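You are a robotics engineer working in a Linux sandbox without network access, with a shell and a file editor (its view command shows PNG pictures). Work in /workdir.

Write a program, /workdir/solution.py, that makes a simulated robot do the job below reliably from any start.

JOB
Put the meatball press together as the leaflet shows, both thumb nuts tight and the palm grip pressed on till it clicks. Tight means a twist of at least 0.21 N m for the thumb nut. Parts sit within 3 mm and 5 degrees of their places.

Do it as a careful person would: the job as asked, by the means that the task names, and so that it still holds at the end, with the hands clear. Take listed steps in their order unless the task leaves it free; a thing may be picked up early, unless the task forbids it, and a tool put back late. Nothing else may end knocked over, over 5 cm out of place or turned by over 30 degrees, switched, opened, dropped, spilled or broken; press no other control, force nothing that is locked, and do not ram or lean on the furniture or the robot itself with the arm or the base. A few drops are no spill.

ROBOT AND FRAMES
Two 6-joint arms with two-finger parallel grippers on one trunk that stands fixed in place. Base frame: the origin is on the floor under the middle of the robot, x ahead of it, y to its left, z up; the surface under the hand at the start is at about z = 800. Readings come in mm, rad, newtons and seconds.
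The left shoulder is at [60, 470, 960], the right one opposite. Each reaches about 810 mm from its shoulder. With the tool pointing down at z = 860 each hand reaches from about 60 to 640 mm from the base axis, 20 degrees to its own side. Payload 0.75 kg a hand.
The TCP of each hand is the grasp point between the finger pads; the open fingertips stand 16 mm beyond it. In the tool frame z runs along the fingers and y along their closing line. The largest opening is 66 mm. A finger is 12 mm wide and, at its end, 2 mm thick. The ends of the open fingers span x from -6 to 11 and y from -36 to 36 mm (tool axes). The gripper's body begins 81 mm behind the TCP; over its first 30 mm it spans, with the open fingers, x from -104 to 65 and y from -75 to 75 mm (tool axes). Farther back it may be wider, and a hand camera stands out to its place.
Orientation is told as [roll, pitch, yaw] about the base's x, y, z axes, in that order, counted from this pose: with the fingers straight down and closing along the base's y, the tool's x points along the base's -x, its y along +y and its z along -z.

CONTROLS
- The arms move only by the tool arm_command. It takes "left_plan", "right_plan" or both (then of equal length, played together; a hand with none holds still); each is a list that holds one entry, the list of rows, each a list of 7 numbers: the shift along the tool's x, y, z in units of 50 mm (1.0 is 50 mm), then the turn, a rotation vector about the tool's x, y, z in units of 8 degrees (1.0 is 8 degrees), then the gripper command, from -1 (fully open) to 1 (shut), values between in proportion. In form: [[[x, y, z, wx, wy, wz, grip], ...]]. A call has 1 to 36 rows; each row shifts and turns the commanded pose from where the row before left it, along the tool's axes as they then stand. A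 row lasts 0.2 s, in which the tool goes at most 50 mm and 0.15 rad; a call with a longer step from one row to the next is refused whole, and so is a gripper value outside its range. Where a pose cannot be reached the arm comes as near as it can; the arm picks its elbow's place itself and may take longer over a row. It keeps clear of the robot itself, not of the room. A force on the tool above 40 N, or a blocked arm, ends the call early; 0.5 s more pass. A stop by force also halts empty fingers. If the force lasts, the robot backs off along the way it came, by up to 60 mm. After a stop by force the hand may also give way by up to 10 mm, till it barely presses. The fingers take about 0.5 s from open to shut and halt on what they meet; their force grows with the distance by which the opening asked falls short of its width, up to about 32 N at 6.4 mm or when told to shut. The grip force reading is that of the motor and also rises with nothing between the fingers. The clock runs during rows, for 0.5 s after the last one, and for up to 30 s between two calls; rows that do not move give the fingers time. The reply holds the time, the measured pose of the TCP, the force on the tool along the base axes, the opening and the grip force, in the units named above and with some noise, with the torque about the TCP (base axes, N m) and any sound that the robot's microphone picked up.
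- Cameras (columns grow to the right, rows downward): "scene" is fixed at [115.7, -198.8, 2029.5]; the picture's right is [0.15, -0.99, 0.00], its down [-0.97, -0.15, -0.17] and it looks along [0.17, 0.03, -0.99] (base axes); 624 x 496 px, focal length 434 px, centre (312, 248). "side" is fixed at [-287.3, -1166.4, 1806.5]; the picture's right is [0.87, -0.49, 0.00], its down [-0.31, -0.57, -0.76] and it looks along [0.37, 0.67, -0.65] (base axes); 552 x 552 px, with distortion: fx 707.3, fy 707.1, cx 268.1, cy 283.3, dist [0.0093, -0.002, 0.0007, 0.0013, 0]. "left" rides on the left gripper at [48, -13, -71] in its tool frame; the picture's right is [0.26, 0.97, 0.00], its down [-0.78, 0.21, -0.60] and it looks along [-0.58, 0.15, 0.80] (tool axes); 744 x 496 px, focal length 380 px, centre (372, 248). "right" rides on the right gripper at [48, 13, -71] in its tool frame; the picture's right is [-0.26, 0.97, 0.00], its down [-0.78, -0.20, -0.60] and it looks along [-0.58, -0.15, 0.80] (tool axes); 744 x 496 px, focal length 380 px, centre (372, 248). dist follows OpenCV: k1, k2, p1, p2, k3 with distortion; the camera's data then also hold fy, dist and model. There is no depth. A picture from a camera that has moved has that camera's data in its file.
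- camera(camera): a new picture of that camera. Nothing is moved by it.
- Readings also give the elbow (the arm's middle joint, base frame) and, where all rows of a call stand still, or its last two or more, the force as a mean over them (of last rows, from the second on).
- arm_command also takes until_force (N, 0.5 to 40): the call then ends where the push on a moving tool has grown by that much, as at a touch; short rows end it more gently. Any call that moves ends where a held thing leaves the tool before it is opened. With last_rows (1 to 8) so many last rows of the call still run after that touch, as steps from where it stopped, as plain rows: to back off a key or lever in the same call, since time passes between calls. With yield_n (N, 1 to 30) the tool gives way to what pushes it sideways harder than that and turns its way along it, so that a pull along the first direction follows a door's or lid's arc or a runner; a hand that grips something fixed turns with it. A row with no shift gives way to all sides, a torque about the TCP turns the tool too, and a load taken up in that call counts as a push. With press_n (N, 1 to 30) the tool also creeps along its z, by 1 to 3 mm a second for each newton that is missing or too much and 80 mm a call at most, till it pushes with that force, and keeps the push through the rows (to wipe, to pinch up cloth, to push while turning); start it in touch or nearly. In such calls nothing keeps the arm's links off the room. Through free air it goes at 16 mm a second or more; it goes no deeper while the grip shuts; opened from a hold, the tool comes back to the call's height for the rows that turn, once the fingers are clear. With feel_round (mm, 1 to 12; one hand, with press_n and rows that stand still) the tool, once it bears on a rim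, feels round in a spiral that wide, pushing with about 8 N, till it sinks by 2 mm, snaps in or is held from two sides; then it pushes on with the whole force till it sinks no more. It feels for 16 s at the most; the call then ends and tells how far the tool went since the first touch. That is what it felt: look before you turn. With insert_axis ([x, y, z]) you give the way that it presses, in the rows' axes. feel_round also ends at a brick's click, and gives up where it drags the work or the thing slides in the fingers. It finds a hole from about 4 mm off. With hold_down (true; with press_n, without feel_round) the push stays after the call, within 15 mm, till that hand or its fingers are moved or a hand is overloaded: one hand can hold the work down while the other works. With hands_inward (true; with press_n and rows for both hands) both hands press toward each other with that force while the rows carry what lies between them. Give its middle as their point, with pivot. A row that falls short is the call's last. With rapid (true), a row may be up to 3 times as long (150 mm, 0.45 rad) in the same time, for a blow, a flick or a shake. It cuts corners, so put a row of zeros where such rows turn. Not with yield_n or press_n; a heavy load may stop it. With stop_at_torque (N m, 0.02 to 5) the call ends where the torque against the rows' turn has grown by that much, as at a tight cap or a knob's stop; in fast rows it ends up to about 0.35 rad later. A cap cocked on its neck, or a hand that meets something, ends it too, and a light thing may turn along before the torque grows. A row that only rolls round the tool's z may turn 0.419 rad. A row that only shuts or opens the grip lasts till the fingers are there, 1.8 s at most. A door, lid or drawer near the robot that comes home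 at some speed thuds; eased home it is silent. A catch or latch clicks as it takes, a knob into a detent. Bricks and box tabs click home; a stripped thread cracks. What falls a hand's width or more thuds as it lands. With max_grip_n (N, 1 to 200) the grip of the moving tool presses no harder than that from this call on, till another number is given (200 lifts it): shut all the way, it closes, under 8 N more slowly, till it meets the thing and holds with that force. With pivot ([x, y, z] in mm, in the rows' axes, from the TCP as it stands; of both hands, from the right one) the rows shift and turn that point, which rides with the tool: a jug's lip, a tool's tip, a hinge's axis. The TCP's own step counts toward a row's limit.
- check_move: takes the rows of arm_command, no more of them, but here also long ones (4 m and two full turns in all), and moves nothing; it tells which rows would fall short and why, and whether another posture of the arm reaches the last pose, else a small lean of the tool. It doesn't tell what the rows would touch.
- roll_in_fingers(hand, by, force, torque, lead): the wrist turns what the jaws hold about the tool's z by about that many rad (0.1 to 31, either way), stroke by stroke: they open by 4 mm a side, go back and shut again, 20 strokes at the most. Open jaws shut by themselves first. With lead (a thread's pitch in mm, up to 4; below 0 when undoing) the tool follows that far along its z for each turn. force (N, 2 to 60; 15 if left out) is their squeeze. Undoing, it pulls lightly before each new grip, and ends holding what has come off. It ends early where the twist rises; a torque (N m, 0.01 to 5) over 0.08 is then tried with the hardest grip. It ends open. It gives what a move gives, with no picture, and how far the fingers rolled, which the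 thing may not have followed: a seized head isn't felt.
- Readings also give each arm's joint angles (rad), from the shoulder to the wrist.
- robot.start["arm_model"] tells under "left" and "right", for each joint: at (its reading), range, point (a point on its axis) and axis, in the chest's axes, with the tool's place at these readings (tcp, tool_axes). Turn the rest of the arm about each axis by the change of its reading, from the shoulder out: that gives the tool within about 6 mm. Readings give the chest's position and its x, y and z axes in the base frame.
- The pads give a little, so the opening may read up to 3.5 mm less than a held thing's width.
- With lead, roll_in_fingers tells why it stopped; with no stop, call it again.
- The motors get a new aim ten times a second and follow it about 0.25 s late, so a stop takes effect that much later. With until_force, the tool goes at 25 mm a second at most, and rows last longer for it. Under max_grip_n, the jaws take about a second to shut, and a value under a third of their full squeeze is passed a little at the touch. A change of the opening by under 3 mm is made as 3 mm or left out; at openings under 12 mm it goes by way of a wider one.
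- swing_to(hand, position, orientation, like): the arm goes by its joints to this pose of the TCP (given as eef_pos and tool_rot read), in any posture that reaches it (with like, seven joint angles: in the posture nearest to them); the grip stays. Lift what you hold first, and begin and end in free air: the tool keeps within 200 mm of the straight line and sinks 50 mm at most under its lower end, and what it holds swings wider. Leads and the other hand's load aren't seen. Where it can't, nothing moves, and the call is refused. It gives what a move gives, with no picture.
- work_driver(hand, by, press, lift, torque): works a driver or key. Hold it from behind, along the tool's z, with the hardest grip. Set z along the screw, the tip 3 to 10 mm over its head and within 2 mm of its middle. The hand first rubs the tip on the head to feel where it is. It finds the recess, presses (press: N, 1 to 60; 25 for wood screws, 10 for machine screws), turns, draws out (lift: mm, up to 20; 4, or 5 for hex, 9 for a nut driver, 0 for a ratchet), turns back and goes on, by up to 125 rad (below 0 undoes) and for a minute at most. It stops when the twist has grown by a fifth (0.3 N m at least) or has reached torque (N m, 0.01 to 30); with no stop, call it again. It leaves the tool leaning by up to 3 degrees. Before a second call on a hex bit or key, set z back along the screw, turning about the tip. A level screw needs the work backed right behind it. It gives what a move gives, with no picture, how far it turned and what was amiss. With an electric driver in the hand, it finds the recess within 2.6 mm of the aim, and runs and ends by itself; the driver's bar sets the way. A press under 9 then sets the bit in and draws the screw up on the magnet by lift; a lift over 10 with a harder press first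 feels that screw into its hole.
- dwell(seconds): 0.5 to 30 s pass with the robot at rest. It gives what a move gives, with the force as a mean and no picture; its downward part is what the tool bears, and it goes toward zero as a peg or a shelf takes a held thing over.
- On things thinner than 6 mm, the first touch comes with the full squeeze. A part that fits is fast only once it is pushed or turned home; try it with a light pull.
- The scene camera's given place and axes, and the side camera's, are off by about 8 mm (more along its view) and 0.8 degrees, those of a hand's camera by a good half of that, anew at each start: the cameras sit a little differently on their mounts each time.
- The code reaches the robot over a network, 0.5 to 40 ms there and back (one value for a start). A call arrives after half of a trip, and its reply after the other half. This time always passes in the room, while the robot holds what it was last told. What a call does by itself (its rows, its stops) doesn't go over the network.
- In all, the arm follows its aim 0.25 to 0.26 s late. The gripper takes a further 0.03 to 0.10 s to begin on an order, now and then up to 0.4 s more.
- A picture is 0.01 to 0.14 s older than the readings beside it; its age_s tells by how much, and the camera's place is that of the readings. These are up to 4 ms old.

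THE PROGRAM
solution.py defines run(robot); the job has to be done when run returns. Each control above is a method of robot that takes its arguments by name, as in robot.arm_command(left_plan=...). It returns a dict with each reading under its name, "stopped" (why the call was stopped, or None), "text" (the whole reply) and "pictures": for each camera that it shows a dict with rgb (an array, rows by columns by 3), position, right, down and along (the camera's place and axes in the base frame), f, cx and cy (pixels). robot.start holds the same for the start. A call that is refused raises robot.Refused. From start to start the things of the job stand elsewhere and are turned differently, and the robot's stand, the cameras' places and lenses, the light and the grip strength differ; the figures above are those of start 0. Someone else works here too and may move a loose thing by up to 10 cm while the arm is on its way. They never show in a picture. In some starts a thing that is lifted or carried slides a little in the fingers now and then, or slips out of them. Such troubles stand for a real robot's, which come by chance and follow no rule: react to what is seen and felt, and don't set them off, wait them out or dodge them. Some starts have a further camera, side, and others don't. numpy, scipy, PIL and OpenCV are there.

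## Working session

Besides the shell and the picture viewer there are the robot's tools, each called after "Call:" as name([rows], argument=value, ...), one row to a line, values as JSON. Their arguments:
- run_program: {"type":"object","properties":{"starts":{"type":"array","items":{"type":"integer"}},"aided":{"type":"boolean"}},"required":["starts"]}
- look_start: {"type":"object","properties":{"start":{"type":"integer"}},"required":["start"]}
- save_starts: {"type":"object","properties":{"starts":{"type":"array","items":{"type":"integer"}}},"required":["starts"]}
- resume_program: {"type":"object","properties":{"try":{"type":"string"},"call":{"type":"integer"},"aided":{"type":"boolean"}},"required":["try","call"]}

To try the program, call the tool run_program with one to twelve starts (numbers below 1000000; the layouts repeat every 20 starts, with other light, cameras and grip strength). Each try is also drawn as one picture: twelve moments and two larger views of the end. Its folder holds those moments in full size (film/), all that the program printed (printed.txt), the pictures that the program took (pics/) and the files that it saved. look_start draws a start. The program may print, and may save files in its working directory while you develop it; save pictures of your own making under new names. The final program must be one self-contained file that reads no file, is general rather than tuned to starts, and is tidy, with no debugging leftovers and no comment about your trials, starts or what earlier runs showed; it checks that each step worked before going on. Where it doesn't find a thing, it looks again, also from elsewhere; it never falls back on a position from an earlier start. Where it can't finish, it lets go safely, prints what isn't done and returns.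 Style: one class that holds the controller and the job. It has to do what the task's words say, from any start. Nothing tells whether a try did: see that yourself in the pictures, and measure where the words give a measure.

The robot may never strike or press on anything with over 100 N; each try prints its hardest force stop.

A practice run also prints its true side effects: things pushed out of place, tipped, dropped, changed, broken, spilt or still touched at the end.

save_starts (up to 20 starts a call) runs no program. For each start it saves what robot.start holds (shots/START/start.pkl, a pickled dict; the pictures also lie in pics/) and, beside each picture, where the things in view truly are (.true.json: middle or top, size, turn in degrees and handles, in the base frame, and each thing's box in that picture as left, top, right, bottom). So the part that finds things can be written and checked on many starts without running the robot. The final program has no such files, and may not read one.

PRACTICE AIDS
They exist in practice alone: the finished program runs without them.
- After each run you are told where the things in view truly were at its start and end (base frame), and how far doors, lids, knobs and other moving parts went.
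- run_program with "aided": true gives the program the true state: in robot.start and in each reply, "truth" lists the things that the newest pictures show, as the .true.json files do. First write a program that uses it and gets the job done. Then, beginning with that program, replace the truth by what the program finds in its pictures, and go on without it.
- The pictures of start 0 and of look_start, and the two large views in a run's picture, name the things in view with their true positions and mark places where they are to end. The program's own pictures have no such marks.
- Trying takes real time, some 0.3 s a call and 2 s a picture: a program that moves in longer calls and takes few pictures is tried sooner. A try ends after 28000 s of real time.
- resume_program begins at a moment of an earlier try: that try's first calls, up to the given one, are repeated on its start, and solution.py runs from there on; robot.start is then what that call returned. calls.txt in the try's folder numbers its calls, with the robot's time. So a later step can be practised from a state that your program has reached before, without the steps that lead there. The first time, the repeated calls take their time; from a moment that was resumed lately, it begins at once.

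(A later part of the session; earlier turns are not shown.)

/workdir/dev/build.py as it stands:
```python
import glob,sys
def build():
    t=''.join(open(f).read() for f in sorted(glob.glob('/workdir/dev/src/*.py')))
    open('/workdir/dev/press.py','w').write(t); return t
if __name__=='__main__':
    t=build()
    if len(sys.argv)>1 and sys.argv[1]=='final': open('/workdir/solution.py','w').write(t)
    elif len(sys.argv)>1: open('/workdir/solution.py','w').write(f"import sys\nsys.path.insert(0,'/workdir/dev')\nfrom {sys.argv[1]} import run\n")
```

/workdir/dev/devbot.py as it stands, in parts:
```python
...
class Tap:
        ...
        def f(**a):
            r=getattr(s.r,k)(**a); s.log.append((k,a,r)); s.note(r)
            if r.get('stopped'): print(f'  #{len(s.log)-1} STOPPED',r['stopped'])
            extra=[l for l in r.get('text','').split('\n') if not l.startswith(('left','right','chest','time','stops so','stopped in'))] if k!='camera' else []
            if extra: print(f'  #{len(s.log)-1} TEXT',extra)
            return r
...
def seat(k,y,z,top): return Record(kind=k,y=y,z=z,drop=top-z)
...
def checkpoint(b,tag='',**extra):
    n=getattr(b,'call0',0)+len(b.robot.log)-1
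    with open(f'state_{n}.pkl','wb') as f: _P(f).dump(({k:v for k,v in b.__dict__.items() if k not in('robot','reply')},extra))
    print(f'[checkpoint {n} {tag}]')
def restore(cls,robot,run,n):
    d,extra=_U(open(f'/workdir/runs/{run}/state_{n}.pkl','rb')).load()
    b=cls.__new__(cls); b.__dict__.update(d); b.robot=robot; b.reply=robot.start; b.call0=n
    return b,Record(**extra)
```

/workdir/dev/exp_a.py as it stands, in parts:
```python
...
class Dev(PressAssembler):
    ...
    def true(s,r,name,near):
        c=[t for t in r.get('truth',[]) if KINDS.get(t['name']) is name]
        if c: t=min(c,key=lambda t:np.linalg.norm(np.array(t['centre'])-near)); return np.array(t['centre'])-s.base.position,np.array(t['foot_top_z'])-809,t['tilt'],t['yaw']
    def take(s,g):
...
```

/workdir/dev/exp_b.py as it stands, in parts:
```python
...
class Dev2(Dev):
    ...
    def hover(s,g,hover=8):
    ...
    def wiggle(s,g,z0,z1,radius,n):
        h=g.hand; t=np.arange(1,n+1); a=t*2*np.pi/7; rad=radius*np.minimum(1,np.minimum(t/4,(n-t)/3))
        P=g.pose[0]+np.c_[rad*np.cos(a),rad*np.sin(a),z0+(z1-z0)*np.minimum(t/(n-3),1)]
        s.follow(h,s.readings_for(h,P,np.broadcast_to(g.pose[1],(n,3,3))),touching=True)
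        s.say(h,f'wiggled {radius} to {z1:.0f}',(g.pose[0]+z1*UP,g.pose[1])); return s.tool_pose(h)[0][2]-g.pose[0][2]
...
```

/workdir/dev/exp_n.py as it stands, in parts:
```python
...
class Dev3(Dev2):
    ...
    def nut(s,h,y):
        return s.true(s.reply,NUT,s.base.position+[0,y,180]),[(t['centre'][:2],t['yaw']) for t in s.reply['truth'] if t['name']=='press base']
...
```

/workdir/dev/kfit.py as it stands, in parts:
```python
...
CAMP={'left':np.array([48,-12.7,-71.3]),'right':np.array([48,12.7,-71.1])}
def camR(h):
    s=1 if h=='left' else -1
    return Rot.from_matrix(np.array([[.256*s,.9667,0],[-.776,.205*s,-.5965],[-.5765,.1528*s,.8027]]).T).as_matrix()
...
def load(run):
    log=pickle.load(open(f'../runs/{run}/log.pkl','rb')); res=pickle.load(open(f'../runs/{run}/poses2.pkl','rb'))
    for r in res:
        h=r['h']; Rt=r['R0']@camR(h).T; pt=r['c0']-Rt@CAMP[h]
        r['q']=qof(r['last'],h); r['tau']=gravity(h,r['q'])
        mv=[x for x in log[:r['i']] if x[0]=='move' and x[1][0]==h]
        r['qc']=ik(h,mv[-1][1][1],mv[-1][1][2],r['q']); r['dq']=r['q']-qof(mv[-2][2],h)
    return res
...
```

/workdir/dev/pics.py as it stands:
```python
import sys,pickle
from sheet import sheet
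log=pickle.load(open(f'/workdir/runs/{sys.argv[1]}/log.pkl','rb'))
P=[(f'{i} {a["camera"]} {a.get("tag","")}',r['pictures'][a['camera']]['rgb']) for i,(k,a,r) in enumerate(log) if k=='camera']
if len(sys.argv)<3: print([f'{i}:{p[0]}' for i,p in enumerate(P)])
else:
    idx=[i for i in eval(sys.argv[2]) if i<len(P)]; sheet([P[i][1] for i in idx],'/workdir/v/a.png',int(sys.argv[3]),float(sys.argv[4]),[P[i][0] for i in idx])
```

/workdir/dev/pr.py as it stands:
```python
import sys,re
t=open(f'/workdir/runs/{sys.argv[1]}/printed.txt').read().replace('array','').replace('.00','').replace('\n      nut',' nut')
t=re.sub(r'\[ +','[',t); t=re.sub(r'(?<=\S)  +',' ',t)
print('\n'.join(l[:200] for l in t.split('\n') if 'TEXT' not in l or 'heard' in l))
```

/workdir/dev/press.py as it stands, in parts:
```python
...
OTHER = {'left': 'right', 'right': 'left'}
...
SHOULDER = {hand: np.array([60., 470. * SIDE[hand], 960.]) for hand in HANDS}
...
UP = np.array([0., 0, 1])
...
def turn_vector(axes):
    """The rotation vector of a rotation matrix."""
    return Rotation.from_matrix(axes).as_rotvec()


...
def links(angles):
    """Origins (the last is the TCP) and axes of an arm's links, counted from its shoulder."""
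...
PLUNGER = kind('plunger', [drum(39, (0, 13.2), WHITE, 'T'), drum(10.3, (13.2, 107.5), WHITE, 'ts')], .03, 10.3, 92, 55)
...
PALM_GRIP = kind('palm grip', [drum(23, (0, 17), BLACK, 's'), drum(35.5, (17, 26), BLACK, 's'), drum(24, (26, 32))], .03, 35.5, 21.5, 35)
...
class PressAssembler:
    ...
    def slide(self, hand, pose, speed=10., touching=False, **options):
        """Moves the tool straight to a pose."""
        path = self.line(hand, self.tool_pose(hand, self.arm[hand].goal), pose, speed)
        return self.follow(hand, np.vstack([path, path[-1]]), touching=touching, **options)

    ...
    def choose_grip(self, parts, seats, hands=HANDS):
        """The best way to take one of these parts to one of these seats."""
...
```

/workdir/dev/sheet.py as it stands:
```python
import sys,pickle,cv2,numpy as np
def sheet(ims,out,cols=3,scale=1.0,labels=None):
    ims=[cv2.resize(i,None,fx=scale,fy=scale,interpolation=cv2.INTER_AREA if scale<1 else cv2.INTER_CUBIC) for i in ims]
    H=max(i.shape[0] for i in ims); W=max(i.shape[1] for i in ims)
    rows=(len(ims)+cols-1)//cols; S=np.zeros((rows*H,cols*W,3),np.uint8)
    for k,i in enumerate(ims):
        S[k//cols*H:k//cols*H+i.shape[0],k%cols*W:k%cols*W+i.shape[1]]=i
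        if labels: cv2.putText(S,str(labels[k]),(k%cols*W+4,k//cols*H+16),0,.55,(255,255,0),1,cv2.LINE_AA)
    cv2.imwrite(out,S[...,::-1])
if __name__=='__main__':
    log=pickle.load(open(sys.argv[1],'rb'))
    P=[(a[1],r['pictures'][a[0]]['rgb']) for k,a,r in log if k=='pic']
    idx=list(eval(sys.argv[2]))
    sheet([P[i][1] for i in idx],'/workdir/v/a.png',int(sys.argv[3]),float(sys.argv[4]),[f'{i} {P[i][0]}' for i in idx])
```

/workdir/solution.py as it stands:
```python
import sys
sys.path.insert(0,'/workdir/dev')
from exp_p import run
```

Call:
resume_program(try="024_start8", call=461, aided=true)

```text
start 8: the program ran to its end; ended at 1441 s after 210 calls; force stops 0; side effects: none; picture: runs/025_start8/film.png
truly, at the start (base frame, mm): catch cup middle [398.0, 358.0, 827.0], turned -90.0 degrees; cradle plate middle [410.0, 217.0, 824.0], turned -90.0 degrees; brass die middle [398.0, -138.0, 822.0], turned -90.0 degrees; seal ring middle [398.0, -223.0, 819.0], turned -90.0 degrees; press barrel middle [380.0, -330.0, 838.0], turned -73.0 degrees; press plunger middle [326.0, -131.0, 863.0], turned -149.0 degrees; bridge bar middle [334.0, 217.0, 822.0], turned -90.0 degrees; short spacer middle [267.0, -10.0, 835.0], turned -118.0 degrees; long spacer middle [258.0, 179.0, 848.0], turned -22.0 degrees; short spacer middle [292.0, 368.0, 835.0], turned 88.0 degrees; long spacer middle [267.0, 131.0, 848.0], turned 136.0 degrees; thumb nut middle [318.0, -285.0, 816.0], turned -173.0 degrees; thumb nut middle [465.0, -222.0, 810.0], turned 168.0 degrees; palm grip middle [264.0, -267.0, 825.0], turned 174.0 degrees; press base middle [348.0, 12.0, 902.0], turned -90.0 degrees; draining board middle [348.0, 12.0, 812.0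], turned -90.0 degrees
truly, at the end (base frame, mm): catch cup middle [350.0, 11.0, 847.0], turned 27.0 degrees; cradle plate middle [349.0, 13.0, 888.0], turned -90.0 degrees; brass die middle [349.0, 14.0, 902.0], turned 141.0 degrees; seal ring middle [348.0, 14.0, 906.0], turned -77.0 degrees; press barrel middle [349.0, 14.0, 938.0], turned 7.0 degrees; press plunger middle [349.0, 14.0, 970.0], turned 177.0 degrees; bridge bar middle [350.0, 12.0, 973.0], turned -90.0 degrees; long spacer middle [349.0, 74.0, 928.0], turned -55.0 degrees; short spacer middle [351.0, -50.0, 855.0], turned -153.0 degrees; long spacer middle [350.0, -50.0, 928.0], turned 112.0 degrees; thumb nut middle [350.0, -50.0, 985.0], turned -98.0 degrees; thumb nut middle [349.0, 74.0, 985.0], turned -116.0 degrees; palm grip middle [264.0, -267.0, 825.0], turned 174.0 degrees; press base middle [350.0, 12.0, 902.0], turned -89.0 degrees; draining board middle [348.0, 12.0, 812.0], turned -90.0 degrees; power key middle [593.0, 66.0, 828.0], slid to -0.0 (shut 0.0, open 1.0)
truly, parts that move: tare key slides from 0 (shut) to 1 (open) mm: -0 at the start, -0 to -0 on the way, -0 at the end; power key slides from 0 (shut) to 1 (open) mm: -0 at the start, -0 to -0 on the way, -0 at the end
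, 0.06, 0.13, 0.18] ((array([   1.00,   62.00,  182.00]), array([ 175.00,  190.00]), 0, 140.0), [([349.0, 12.0], -90.0)])
4 174.32000000000005 [0.17, 0.07, 0.1, 0.18] ((array([   1.00,   62.00,  182.00]), array([ 174.00,  189.00]), 0, 21.0), [([349.0, 12.0], -90.0)])
5 173.90000000000006 [0.16, 0.07, 0.15, 0.19] ((array([   1.00,   62.00,  181.00]), array([ 174.00,  189.00]), 0, -102.0), [([349.0, 12.0], -90.0)])
6 173.48000000000008 [0.16, 0.01, 0.14, 0.17] ((array([   1.00,   62.00,  181.00]), array([ 173.00,  188.00]), 0, 140.0), [([349.0, 12.0], -90.0)])
7 173.0600000000001 [0.15, 0.03, 0.12, 0.22] ((array([   1.00,   62.00,  181.00]), array([ 173.00,  188.00]), 0, 20.0), [([349.0, 12.0], -90.0)])
8 172.6400000000001 [0.17, 0.04, 0.12, 0.15] ((array([   1.00,   62.00,  180.00]), array([ 173.00,  188.00]), 0, -101.0), [([349.0, 12.0], -90.0)])
9 172.2200000000001 [0.16, 0.07, 0.11, 0.15] ((array([   1.00,   62.00,  180.00]), array([ 172.00,  187.00]), 0, 140.0), [([349.0, 12.0], -90.0)])
10 171.80000000000013 [0.16, 0.0, 0.09, 0.14] ((array([   1.00,   62.00,  179.00]), array([ 172.00,  187.00]), 0, 21.0), [([349.0, 12.0], -90.0)])
11 171.38000000000014 [0.18, 0.02, 0.13, 0.12] ((array([   1.00,   62.00,  179.00]), array([ 171.00,  186.00]), 0, -100.0), [([349.0, 12.0], -90.0)])
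12 170.96000000000015 [0.19, -0.02, 0.11, 0.19] ((array([   1.00,   62.00,  178.00]), array([ 171.00,  186.00]), 0, 140.0), [([349.0, 12.0], -90.0)])
13 170.54000000000016 [0.17, 0.05, 0.12, 0.18] ((array([   1.00,   62.00,  178.00]), array([ 171.00,  186.00]), 0, 21.0), [([349.0, 12.0], -90.0)])
14 170.12000000000018 [0.18, 0.2, 0.15, 0.13, 0.1, 0.05, 0.07, 0.06, 0.12, 0.13, 0.17, 0.21] ((array([   1.00,   62.00,  178.00]), array([ 170.00,  185.00]), 0, -101.0), [([349.0, 12.0], -90.0)])
15 169.7000000000002 [0.2, 0.15, 0.19, 0.1, 0.1, 0.04, 0.05, 0.08, 0.1, 0.14, 0.15, 0.18] ((array([   1.00,   62.00,  177.00]), array([ 170.00,  185.00]), 0, 140.0), [([349.0, 12.0], -90.0)])
16 169.3 [0.18, 0.16, 0.18, 0.13, 0.06, 0.0, 0.05, 0.08, 0.14, 0.13, 0.2, 0.17] ((array([   1.00,   62.00,  177.00]), array([ 169.00,  184.00]), 0, 22.0), [([350.0, 12.0], -90.0)])
17 169.3 [0.2, 0.22, 0.15, 0.16, 0.1, 0.07, 0.07, 0.14, 0.1, 0.19, 0.23, 0.27] ((array([   1.00,   62.00,  176.00]), array([ 169.00,  184.00]), 0, -101.0), [([350.0, 12.0], -90.0)])
18 169.3 [0.36, 0.52] ((array([   1.00,   62.00,  176.00]), array([ 169.00,  184.00]), 0, -116.0), [([350.0, 12.0], -89.0)])
[checkpoint 671 tight]
```

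```bash
cd /workdir/dev; cat > exp_q.py <<'E'
from exp_n import *
@guarded
def run(robot):
    b,e=restore(Dev3,robot,'025_start8',671)
    b.base.position[:2]=[349.3,13.5]
    g=b.choose_grip([t for t in b.things if t.kind is PALM_GRIP],[seat(PALM_GRIP,0,200,214.5)]); print(g.hand,g.style,g.cost)
    b.take(g); h=g.hand
    b.hover(g,5); checkpoint(b,'hover',g=g)
    pg=lambda: print('   grip',b.true(b.reply,PALM_GRIP,b.base.position),'plunger',b.true(b.reply,PLUNGER,b.base.position),b.nut(h,62)[1])
    b.wiggle(g,19,5,1.2,22); pg(); b.pic(OTHER[h],'in'); checkpoint(b,'in',g=g)
    for z in np.arange(3,-30,-2.):
        pose=(g.pose[0]+z*UP,g.pose[1]); ok=b.slide(h,pose,2,touching=True); b.say(h,f'z {z}',pose); pg()
        if not ok or 'click' in b.reply['text']: break
    b.pic(OTHER[h],'pressed'); checkpoint(b,'pressed',g=g)
E
python3 build.py exp_q
```

```text
(no output)
```

Call:
resume_program(try="025_start8", call=671, aided=true)

```text
start 8: the program ran to its end; ended at 1502 s after 40 calls; force stops 0; side effects: press knob is still touched; picture: runs/026_start8/film.png
truly, at the start (base frame, mm): catch cup middle [398.0, 358.0, 827.0], turned -90.0 degrees; cradle plate middle [410.0, 217.0, 824.0], turned -90.0 degrees; brass die middle [398.0, -138.0, 822.0], turned -90.0 degrees; seal ring middle [398.0, -223.0, 819.0], turned -90.0 degrees; press barrel middle [380.0, -330.0, 838.0], turned -73.0 degrees; press plunger middle [326.0, -131.0, 863.0], turned -149.0 degrees; bridge bar middle [334.0, 217.0, 822.0], turned -90.0 degrees; short spacer middle [267.0, -10.0, 835.0], turned -118.0 degrees; long spacer middle [258.0, 179.0, 848.0], turned -22.0 degrees; short spacer middle [292.0, 368.0, 835.0], turned 88.0 degrees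; long spacer middle [267.0, 131.0, 848.0], turned 136.0 degrees; thumb nut middle [318.0, -285.0, 816.0], turned -173.0 degrees; thumb nut middle [465.0, -222.0, 810.0], turned 168.0 degrees; palm grip middle [264.0, -267.0, 825.0], turned 174.0 degrees; press base middle [348.0, 12.0, 902.0], turned -90.0 degrees; draining board middle [348.0, 12.0, 812.0], turned -90.0 degrees
truly, at the end (base frame, mm): catch cup middle [350.0, 11.0, 847.0], turned 27.0 degrees; cradle plate middle [349.0, 13.0, 888.0], turned -90.0 degrees; brass die middle [349.0, 14.0, 902.0], turned 141.0 degrees; seal ring middle [348.0, 14.0, 906.0], turned -77.0 degrees; press barrel middle [350.0, 13.0, 938.0], turned 7.0 degrees; press plunger middle [351.0, 14.0, 970.0], turned 180.0 degrees; bridge bar middle [350.0, 13.0, 973.0], turned -90.0 degrees; long spacer middle [350.0, 74.0, 928.0], turned -55.0 degrees; long spacer middle [350.0, -50.0, 928.0], turned 112.0 degrees; thumb nut middle [350.0, -50.0, 985.0], turned -98.0 degrees; thumb nut middle [349.0, 74.0, 985.0], turned -116.0 degrees; palm grip middle [352.0, 16.0, 1027.0], turned -107.0 degrees; press base middle [350.0, 12.0, 902.0], turned -89.0 degrees; draining board middle [348.0, 12.0, 812.0], turned -90.0 degrees; light key middle [592.0, 22.0, 828.0], slid to -0.0 (shut 0.0, open 1.0); tare key middle [593.0, 44.0, 828.0], slid to -0.0 (shut 0.0, open 1.0)
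truly, parts that move: power key slides from 0 (shut) to 1 (open) mm: -0 at the start, -0 to -0 on the way, -0 at the end; tare key slides from 0 (shut) to 1 (open) mm: -0 at the start, -0 to -0 on the way, -0 at the end; light key slides from 0 (shut) to 1 (open) mm: -0 at the start, -0 to -0 on the way, -0 at the end
8   2.20] F [0.1, -0.6, 18.0] M [-0.36, 0.18, 0.04] w 34.3 29.5
   grip (array([   2.70,    1.50,  218.00]), array([ 202.00,  235.00]), 1, -106.0) plunger (array([   1.70,    0.50,  161.00]), array([ 107.00,  216.00]), 1, 180.0) [([350.0, 12.0], -89.0)]
#33 1495.1 z -17.0 err [  3.00   1.79  19.58] [ 30.81 -23.51   2.06] F [1.3, 0.6, 17.0] M [-0.33, 0.13, 0.02] w 34.3 30.1
   grip (array([   2.70,    1.50,  218.00]), array([ 202.00,  235.00]), 1, -106.0) plunger (array([   1.70,    0.50,  161.00]), array([ 107.00,  216.00]), 1, 180.0) [([350.0, 12.0], -89.0)]
#34 1496.1 z -19.0 err [  3.07   1.78  21.55] [ 34.45 -25.75   1.87] F [0.7, 0.4, 18.9] M [-0.34, 0.1, 0.01] w 34.3 30.2
   grip (array([   2.70,    1.50,  218.00]), array([ 202.00,  235.00]), 1, -106.0) plunger (array([   1.70,    0.50,  161.00]), array([ 107.00,  216.00]), 1, 180.0) [([350.0, 12.0], -89.0)]
#35 1497.2 z -21.0 err [  3.21   2.13  23.43] [ 37.11 -27.33   1.91] F [-0.3, -0.3, 21.0] M [-0.38, 0.17, -0.02] w 34.3 29.8
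   grip (array([   2.70,    2.50,  218.00]), array([ 202.00,  235.00]), 2, -106.0) plunger (array([   1.70,    0.50,  161.00]), array([ 107.00,  216.00]), 2, 180.0) [([350.0, 12.0], -89.0)]
#36 1498.3 z -23.0 err [  3.40   2.34  25.42] [ 40.43 -29.37   1.76] F [-1.2, -0.1, 21.1] M [-0.38, 0.12, 0.03] w 34.3 30.1
   grip (array([   2.70,    2.50,  218.00]), array([ 202.00,  235.00]), 2, -106.0) plunger (array([   1.70,    0.50,  161.00]), array([ 106.00,  216.00]), 2, 180.0) [([350.0, 12.0], -89.0)]
#37 1499.5 z -25.0 err [  3.72   2.48  27.20] [ 42.71 -30.87   1.36] F [-1.2, -2.0, 22.6] M [-0.42, 0.12, -0.02] w 34.3 29.9
   grip (array([   3.70,    2.50,  218.00]), array([ 201.00,  235.00]), 2, -107.0) plunger (array([   1.70,    0.50,  161.00]), array([ 106.00,  216.00]), 2, 180.0) [([350.0, 12.0], -89.0)]
#38 1500.6 z -27.0 err [  3.64   2.35  29.15] [ 47.30 -33.65   1.27] F [-0.7, -0.8, 23.6] M [-0.37, 0.11, 0.02] w 34.3 29.3
   grip (array([   3.70,    2.50,  218.00]), array([ 201.00,  235.00]), 3, -107.0) plunger (array([   1.70,    0.50,  161.00]), array([ 106.00,  216.00]), 2, 180.0) [([350.0, 12.0], -89.0)]
  #39 TEXT ['heard: snap']
#39 1501.6 z -29.0 err [  3.43   2.27  30.19] [ 45.57 -33.93   3.09] F [-1.4, -3.6, 24.4] M [-0.35, 0.12, 0.0] w 34.3 29.7
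   grip (array([   2.70,    2.50,  218.00]), array([ 200.00,  235.00]), 3, -107.0) plunger (array([   1.70,    0.50,  161.00]), array([ 106.00,  216.00]), 2, 180.0) [([350.0, 12.0], -89.0)]
[checkpoint 711 pressed]
```

```bash
cd /workdir/dev; python3 pr.py 026_start8; python3 pics.py 026_start8 'range(6)' 3 .8
```

```text
right [-20 35 0] 2.8018203982327967
#11 1460.1 at grasp err [-0.04 0.32 0.15] [-0.31 1.99 1.04] F [1.3, 5.7, -4.9] M [-0.15, -0.08, -0.04] w 49.1 0.0
#12 1462.0 closed err [-0.48 0.59 0.16] [0.51 1.58 1.23] F [2.4, 4.9, 0.4] M [-0.01, -0.05, 0.07] w 34.3 29.6
#14 1464.0 lifted F [0.0, -0.6, -6.6] M [0.16, 0.01, 0.17] w 34.3 29.5
place cost 0.9607924337612957 heading 60.06554498341289
#18 1477.5 hover err [-0.03 -0.15 -0.15] [-0.02 1.05 -2.35] F [1.0, 0.2, 3.7] M [-0.14, 0.24, 0.01] w 34.3 29.9
  true (([-0.30, -0.50, 235]), ([219, 251]), 0, -107.0)
[checkpoint 691 hover]
#21 1482.6 wiggled 1.2 to 5 err [0.07 0.89 -1.51] [-5.43 -0.06 -0.70] F [-0.5, -0.5, -1.3] M [0.17, 0.0, 0.05] w 34.3 29.7
   grip (([-0.30, 0.50, 219]), ([203, 235]), 0, -106.0) plunger (([-0.30, -0.50, 161]), ([107, 215]), 1, 179.0) [([350.0, 12.0], -89.0)]
[checkpoint 693 in]
#23 1483.7 z 3.0 err [1.21 1 -0.09] [-1.48 -2.60 -2.34] F [3.9, 5.2, 7.4] M [-0.35, 0.07, -0.02] w 34.3 29.7
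   grip (([0.70, 1.50, 219]), ([203, 235]), 0, -107.0) plunger (([0.70, -0.50, 161]), ([107, 216]), 1, 179.0) [([350.0, 12.0], -89.0)]
#24 1484.9 z 1.0 err [1.41 0.87 1.62] [4.26 -5.37 3.62] F [-1.4, -2.4, 6.5] M [0.02, -0.11, -0.04] w 34.3 30.3
   grip (([1.70, 1.50, 218]), ([202, 235]), 0, -106.0) plunger (([0.70, -0.50, 161]), ([107, 216]), 1, 179.0) [([350.0, 12.0], -89.0)]
#25 1486.0 z -1.0 err [1.35 0.82 3.61] [3.54 -6.26 5.30] F [0.1, -0.2, 6.8] M [-0.1, 0.01, -0.02] w 34.3 30.2
   grip (([1.70, 0.50, 219]), ([202, 235]), 0, -106.0) plunger (([0.70, -0.50, 161]), ([107, 215]), 1, 179.0) [([350.0, 12.0], -89.0)]
#26 1487.2 z -3.0 err [1.62 1.21 5.56] [5.98 -6.42 3.56] F [1.9, 3.0, 11.9] M [-0.33, 0.23, 0.01] w 34.3 30.3
   grip (([1.70, 1.50, 218]), ([202, 235]), 0, -106.0) plunger (([0.70, 0.50, 161]), ([107, 215]), 1, 179.0) [([350.0, 12.0], -89.0)]
#27 1488.3 z -5.0 err [1.88 1.29 7.81] [9.42 -10.75 3.87] F [2.8, 3.7, 13.4] M [-0.31, 0.25, 0.02] w 34.3 29.9
   grip (([1.70, 1.50, 218]), ([202, 235]), 0, -106.0) plunger (([0.70, 0.50, 161]), ([107, 216]), 1, 179.0) [([350.0, 12.0], -89.0)]
#28 1489.4 z -7.0 err [1.90 1.29 9.81] [12.18 -12.43 3.77] F [0.2, 1.6, 13.2] M [-0.35, 0.19, -0.04] w 34.3 29.2
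   grip (([1.70, 1.50, 218]), ([202, 235]), 0, -106.0) plunger (([0.70, 0.50, 161]), ([107, 216]), 1, 179.0) [([350.0, 12.0], -89.0)]
#29 1490.6 z -9.0 err [2.37 1.46 11.60] [14.64 -14.08 3.20] F [1.9, 0.7, 15.5] M [-0.35, 0.21, 0.02] w 34.3 29.5
   grip (([2.70, 1.50, 218]), ([202, 235]), 1, -106.0) plunger (([1.70, 0.50, 161]), ([107, 216]), 1, 179.0) [([350.0, 12.0], -89.0)]
#30 1491.7 z -11.0 err [2.60 1.58 13.59] [19.29 -16.97 2.88] F [1.5, 1.7, 15.5] M [-0.33, 0.22, 0.02] w 34.3 29.9
   grip (([2.70, 1.50, 218]), ([202, 235]), 1, -106.0) plunger (([1.70, 0.50, 161]), ([107, 216]), 1, 179.0) [([350.0, 12.0], -89.0)]
#31 1492.8 z -13.0 err [3.01 1.95 15.73] [22.92 -18.69 2.37] F [1.4, 0.7, 16.2] M [-0.32, 0.28, -0.01] w 34.3 29.4
   grip (([2.70, 1.50, 218]), ([202, 235]), 1, -106.0) plunger (([1.70, 0.50, 161]), ([107, 216]), 1, 179.0) [([350.0, 12.0], -89.0)]
#32 1494.0 z -15.0 err [3.16 2.07 17.71] [25.98 -20.58 2.20] F [0.1, -0.6, 18.0] M [-0.36, 0.18, 0.04] w 34.3 29.5
   grip (([2.70, 1.50, 218]), ([202, 235]), 1, -106.0) plunger (([1.70, 0.50, 161]), ([107, 216]), 1, 180.0) [([350.0, 12.0], -89.0)]
#33 1495.1 z -17.0 err [3 1.79 19.58] [30.81 -23.51 2.06] F [1.3, 0.6, 17.0] M [-0.33, 0.13, 0.02] w 34.3 30.1
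   grip (([2.70, 1.50, 218]), ([202, 235]), 1, -106.0) plunger (([1.70, 0.50, 161]), ([107, 216]), 1, 180.0) [([350.0, 12.0], -89.0)]
#34 1496.1 z -19.0 err [3.07 1.78 21.55] [34.45 -25.75 1.87] F [0.7, 0.4, 18.9] M [-0.34, 0.1, 0.01] w 34.3 30.2
   grip (([2.70, 1.50, 218]), ([202, 235]), 1, -106.0) plunger (([1.70, 0.50, 161]), ([107, 216]), 1, 180.0) [([350.0, 12.0], -89.0)]
#35 1497.2 z -21.0 err [3.21 2.13 23.43] [37.11 -27.33 1.91] F [-0.3, -0.3, 21.0] M [-0.38, 0.17, -0.02] w 34.3 29.8
   grip (([2.70, 2.50, 218]), ([202, 235]), 2, -106.0) plunger (([1.70, 0.50, 161]), ([107, 216]), 2, 180.0) [([350.0, 12.0], -89.0)]
#36 1498.3 z -23.0 err [3.40 2.34 25.42] [40.43 -29.37 1.76] F [-1.2, -0.1, 21.1] M [-0.38, 0.12, 0.03] w 34.3 30.1
   grip (([2.70, 2.50, 218]), ([202, 235]), 2, -106.0) plunger (([1.70, 0.50, 161]), ([106, 216]), 2, 180.0) [([350.0, 12.0], -89.0)]
#37 1499.5 z -25.0 err [3.72 2.48 27.20] [42.71 -30.87 1.36] F [-1.2, -2.0, 22.6] M [-0.42, 0.12, -0.02] w 34.3 29.9
   grip (([3.70, 2.50, 218]), ([201, 235]), 2, -107.0) plunger (([1.70, 0.50, 161]), ([106, 216]), 2, 180.0) [([350.0, 12.0], -89.0)]
#38 1500.6 z -27.0 err [3.64 2.35 29.15] [47.30 -33.65 1.27] F [-0.7, -0.8, 23.6] M [-0.37, 0.11, 0.02] w 34.3 29.3
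   grip (([3.70, 2.50, 218]), ([201, 235]), 3, -107.0) plunger (([1.70, 0.50, 161]), ([106, 216]), 2, 180.0) [([350.0, 12.0], -89.0)]
  #39 TEXT ['heard: snap']
#39 1501.6 z -29.0 err [3.43 2.27 30.19] [45.57 -33.93 3.09] F [-1.4, -3.6, 24.4] M [-0.35, 0.12, 0.0] w 34.3 29.7
   grip (([2.70, 2.50, 218]), ([200, 235]), 3, -107.0) plunger (([1.70, 0.50, 161]), ([106, 216]), 2, 180.0) [([350.0, 12.0], -89.0)]
[checkpoint 711 pressed]
```

View /workdir/v/a.png

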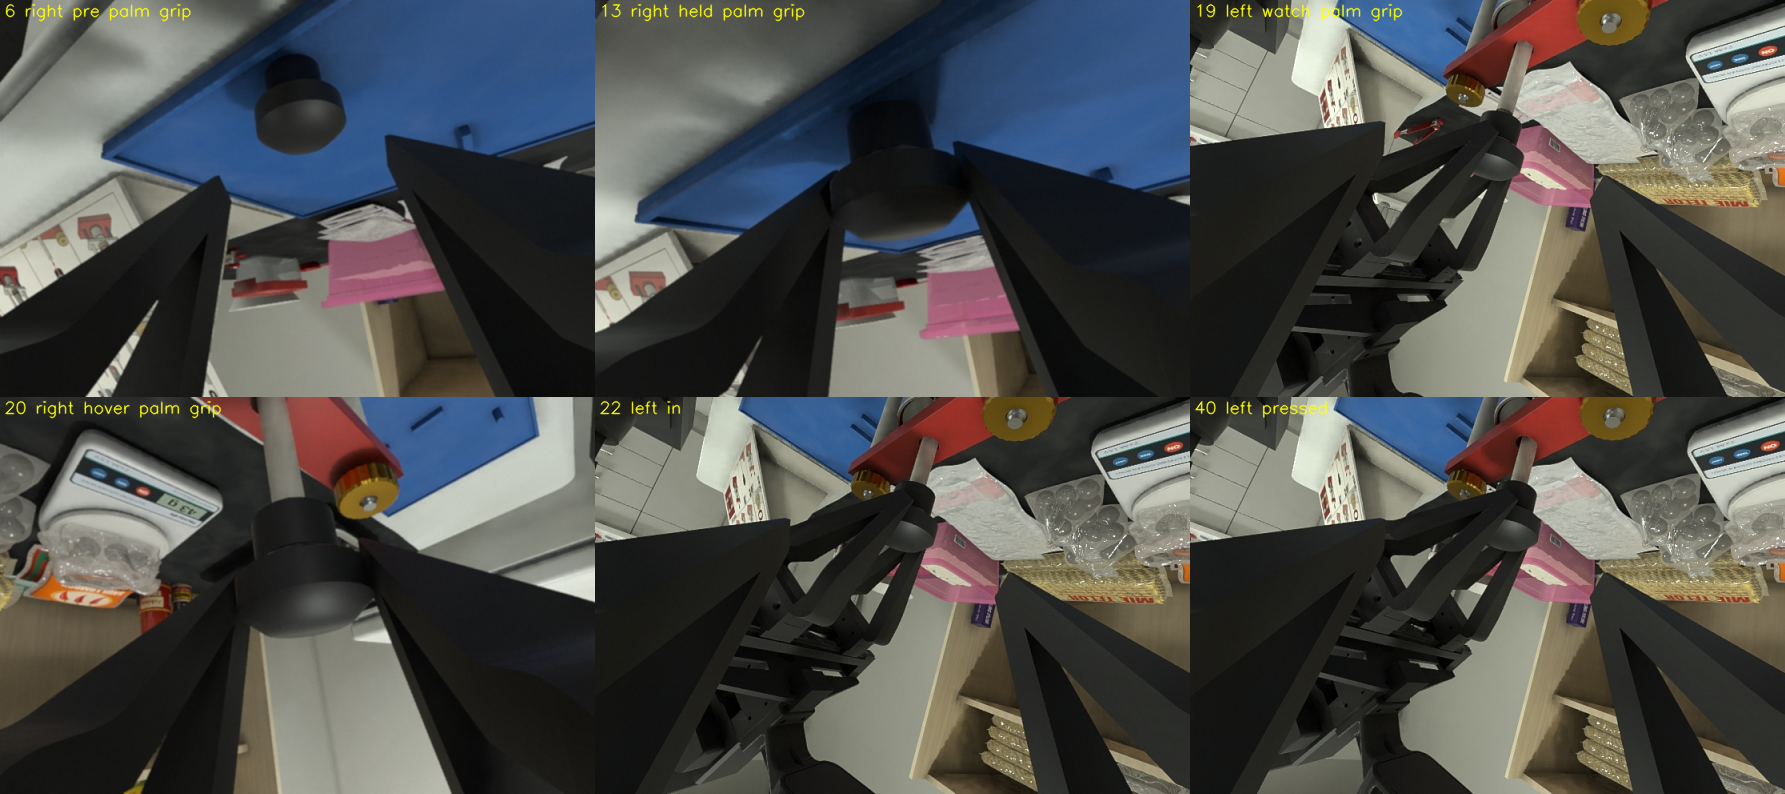

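```bash
cd /workdir/dev; python3 - <<'E'
import pickle,numpy as np
for s in range(20):
    r=pickle.load(open(f'/workdir/shots/{s}/start.pkl','rb'))
    print(s,{k:(p['rgb'].shape[:2],round(p['f']),p['cx'],p['cy'],'D' if 'dist' in p else '') for k,p in r['pictures'].items() if k!='side'},r['left_eef_pos'],r['right_eef_pos'])
p=r['pictures']['left']; print({k:v for k,v in p.items() if k!='rgb'})
from devbot import *
from kfit import CAMP,camR
log=pickle.load(open('/workdir/runs/016_start8/log.pkl','rb'))
for k,a,r in log:
    if k=='camera':
        h=a['camera']; p=r['pictures'][h]; o,f=links(a['q'][h]); c=SHOULDER[h]+o[6]+f[5]@CAMP[h]
        R=Rotation.from_matrix(np.c_[p['right'],p['down'],p['along']]).as_matrix()
        print(h,(p['position']-c)@f[5],turn_vector(f[5].T@R@camR(h).T)*1e3,p.get('age_s'))
E
```

```text
0 {'scene': ((496, 624), 434, 312.0, 248.0, ''), 'right': ((496, 744), 380, 372.0, 248.0, ''), 'left': ((496, 744), 380, 372.0, 248.0, '')} [331.9, 315.3, 1118.3] [351.8, -24.0, 1027.4]
1 {'scene': ((496, 624), 444, 312.0, 248.0, ''), 'right': ((496, 744), 380, 372.0, 248.0, ''), 'left': ((496, 744), 380, 372.0, 248.0, '')} [331.5, 254.2, 1083.9] [351.5, -31.1, 1027.1]
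2 {'scene': ((496, 624), 498, 312.0, 248.0, ''), 'right': ((496, 744), 380, 372.0, 248.0, ''), 'left': ((496, 744), 380, 372.0, 248.0, '')} [328.0, 130.9, 1029.0] [325.7, -135.4, 1029.2]
3 {'scene': ((496, 624), 598, 312.0, 248.0, ''), 'right': ((496, 744), 380, 372.0, 248.0, ''), 'left': ((496, 744), 380, 372.0, 248.0, '')} [358.9, 213.3, 1029.0] [339.6, -92.2, 1028.3]
4 {'scene': ((496, 624), 436, 312.0, 248.0, ''), 'right': ((496, 744), 380, 372.0, 248.0, ''), 'left': ((496, 744), 380, 372.0, 248.0, '')} [276.1, 314.8, 1157.7] [288.1, 2.9, 1027.2]
5 {'scene': ((496, 624), 364, 312.0, 248.0, ''), 'right': ((496, 744), 380, 372.0, 248.0, ''), 'left': ((496, 744), 380, 372.0, 248.0, '')} [311.9, 167.2, 1056.8] [332.6, -115.0, 1028.5]
6 {'scene': ((496, 624), 426, 312.0, 248.0, ''), 'right': ((496, 744), 380, 372.0, 248.0, ''), 'left': ((496, 744), 380, 372.0, 248.0, '')} [354.8, 221.6, 1068.4] [342.0, -85.9, 1027.5]
7 {'scene': ((496, 624), 587, 312.0, 248.0, ''), 'right': ((496, 744), 380, 372.0, 248.0, ''), 'left': ((496, 744), 380, 372.0, 248.0, '')} [317.1, 156.5, 1028.7] [326.9, -133.0, 1029.4]
8 {'scene': ((496, 624), 660, 312.0, 248.0, ''), 'right': ((496, 744), 380, 372.0, 248.0, ''), 'left': ((496, 744), 380, 372.0, 248.0, '')} [281.4, 215.3, 1143.9] [350.0, -42.5, 1027.1]
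9 {'scene': ((496, 624), 396, 312.0, 248.0, ''), 'right': ((496, 744), 380, 372.0, 248.0, ''), 'left': ((496, 744), 380, 372.0, 248.0, '')} [280.6, 216.2, 1124.3] [288.6, -11.9, 1053.2]
10 {'scene': ((496, 624), 454, 312.0, 248.0, ''), 'right': ((496, 744), 380, 372.0, 248.0, ''), 'left': ((496, 744), 380, 372.0, 248.0, '')} [315.7, 159.7, 1029.8] [344.6, -72.1, 1027.9]
11 {'scene': ((496, 624), 459, 312.0, 248.0, ''), 'right': ((496, 744), 380, 372.0, 248.0, ''), 'left': ((496, 744), 380, 372.0, 248.0, '')} [289.7, 202.4, 1121.8] [344.9, -71.5, 1027.9]
12 {'scene': ((496, 624), 425, 312.0, 248.0, ''), 'right': ((496, 744), 380, 372.0, 248.0, ''), 'left': ((496, 744), 380, 372.0, 248.0, '')} [323.2, 142.1, 1028.8] [334.8, -108.9, 1028.4]
13 {'scene': ((496, 624), 447, 312.0, 248.0, ''), 'right': ((496, 744), 380, 372.0, 248.0, ''), 'left': ((496, 744), 380, 372.0, 248.0, '')} [265.1, 115.6, 1077.4] [313.6, -162.6, 1070.7]
14 {'scene': ((496, 624), 350, 312.0, 248.0, ''), 'right': ((496, 744), 380, 372.0, 248.0, ''), 'left': ((496, 744), 380, 372.0, 248.0, '')} [348.2, 231.2, 1088.4] [350.3, -41.0, 1027.4]
15 {'scene': ((496, 624), 437, 312.0, 248.0, ''), 'right': ((496, 744), 380, 372.0, 248.0, ''), 'left': ((496, 744), 380, 372.0, 248.0, '')} [259.0, 128.9, 1100.8] [337.3, -100.7, 1028.3]
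16 {'scene': ((496, 624), 389, 312.0, 248.0, ''), 'right': ((496, 744), 380, 372.0, 248.0, ''), 'left': ((496, 744), 380, 372.0, 248.0, '')} [277.7, 219.0, 1136.5] [351.8, -25.1, 1027.4]
17 {'scene': ((496, 624), 585, 312.0, 248.0, ''), 'right': ((496, 744), 380, 372.0, 248.0, ''), 'left': ((496, 744), 380, 372.0, 248.0, '')} [362.0, 208.0, 1029.1] [269.2, -103.9, 1065.4]
18 {'scene': ((496, 624), 391, 312.0, 248.0, ''), 'right': ((496, 744), 380, 372.0, 248.0, ''), 'left': ((496, 744), 380, 372.0, 248.0, '')} [367.1, 198.8, 1029.4] [333.4, -114.1, 1028.7]
19 {'scene': ((496, 624), 468, 312.0, 248.0, ''), 'right': ((496, 744), 380, 372.0, 248.0, ''), 'left': ((496, 744), 380, 372.0, 248.0, '')} [369.2, 195.8, 1029.6] [330.0, -123.6, 1028.6]
{'position': array([ 322. ,  181.8, 1101.2]), 'right': array([-0.2525,  0.9675,  0.013 ]), 'down': array([0.7824, 0.1962, 0.591 ]), 'along': array([ 0.5692,  0.1594, -0.8066]), 'f': 379.6, 'cx': 372.0, 'cy': 248.0, 'age_s': 0.081}
right [ 0.14  0.98 -0.01] [-0.61 -1.05  3.89] 0.09
right [ 0.32  0.68 -0.08] [-1.36 -1.91  3.48] 0.082
left [ 0.20 -0.52 -0.14] [-0.73 -1.83  0.20] 0.095
right [-0.67  0.35  0.67] [ 1.76 -2.71  2.10] 0.079
left [ 0.39 -0.21 -0.64] [-0.25 -1.11  1.10] 0.086
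left [ 0.02  0.07 -0.62] [ 0.46 -2.75  1.63] 0.081
left [ 0.32 -0.19 -0.35] [ 0.51 -3.05  1.57] 0.086
right [-0.52 -0.27  0.57] [ 1.95 -2.50  0.15] 0.088
left [ 0.16 -0.27 -0.35] [ 0.07 -1.15  0.76] 0.083
right [-0.51 -0.15  0.64] [ 1.19 -2.13  1.08] 0.088
right [-0.20  0.10  0.89] [ 2.41 -3.34  0.56] 0.08
right [-0.40  0.32  1.01] [ 1.75 -2.97  0.35] 0.082
left [ 0.37 -0.62 -0.08] [-0.64 -0.70  1.58] 0.103
right [-0.29  0.59  0.57] [ 0.81 -3.28  2.76] 0.078
left [ 0.63 -0.39 -0.15] [-1.01 -0.56  2.83] 0.094
right [-0.22  0.31  0.79] [ 0.73 -2.64 -0.01] 0.093
right [-0.46  0.21  0.84] [ 1.63 -2.05  2.63] 0.094
left [ 0.66 -0.52 -0.37] [ 0.09 -0.73  1.87] 0.091
right [-0.23  0.36  0.79] [ 0.55 -3.53  0.94] 0.076
left [ 0.29 -0.50 -0.30] [-0.63 -0.86  1.11] 0.095
left [ 0.32 -0.65 -0.15] [-1.12 -1.46  0.80] 0.09
left [ 0.35 -0.45 -0.08] [-1.74  0.06  2.19] 0.087
right [-0.35 -0.19  0.70] [ 1.88 -1.94 -0.66] 0.099
left [ 0.28 -0.63 -0.16] [-1.81  0.34  2.72] 0.084
right [-0.59 -0.36  0.91] [ 1.86 -2.51  0.75] 0.09
```

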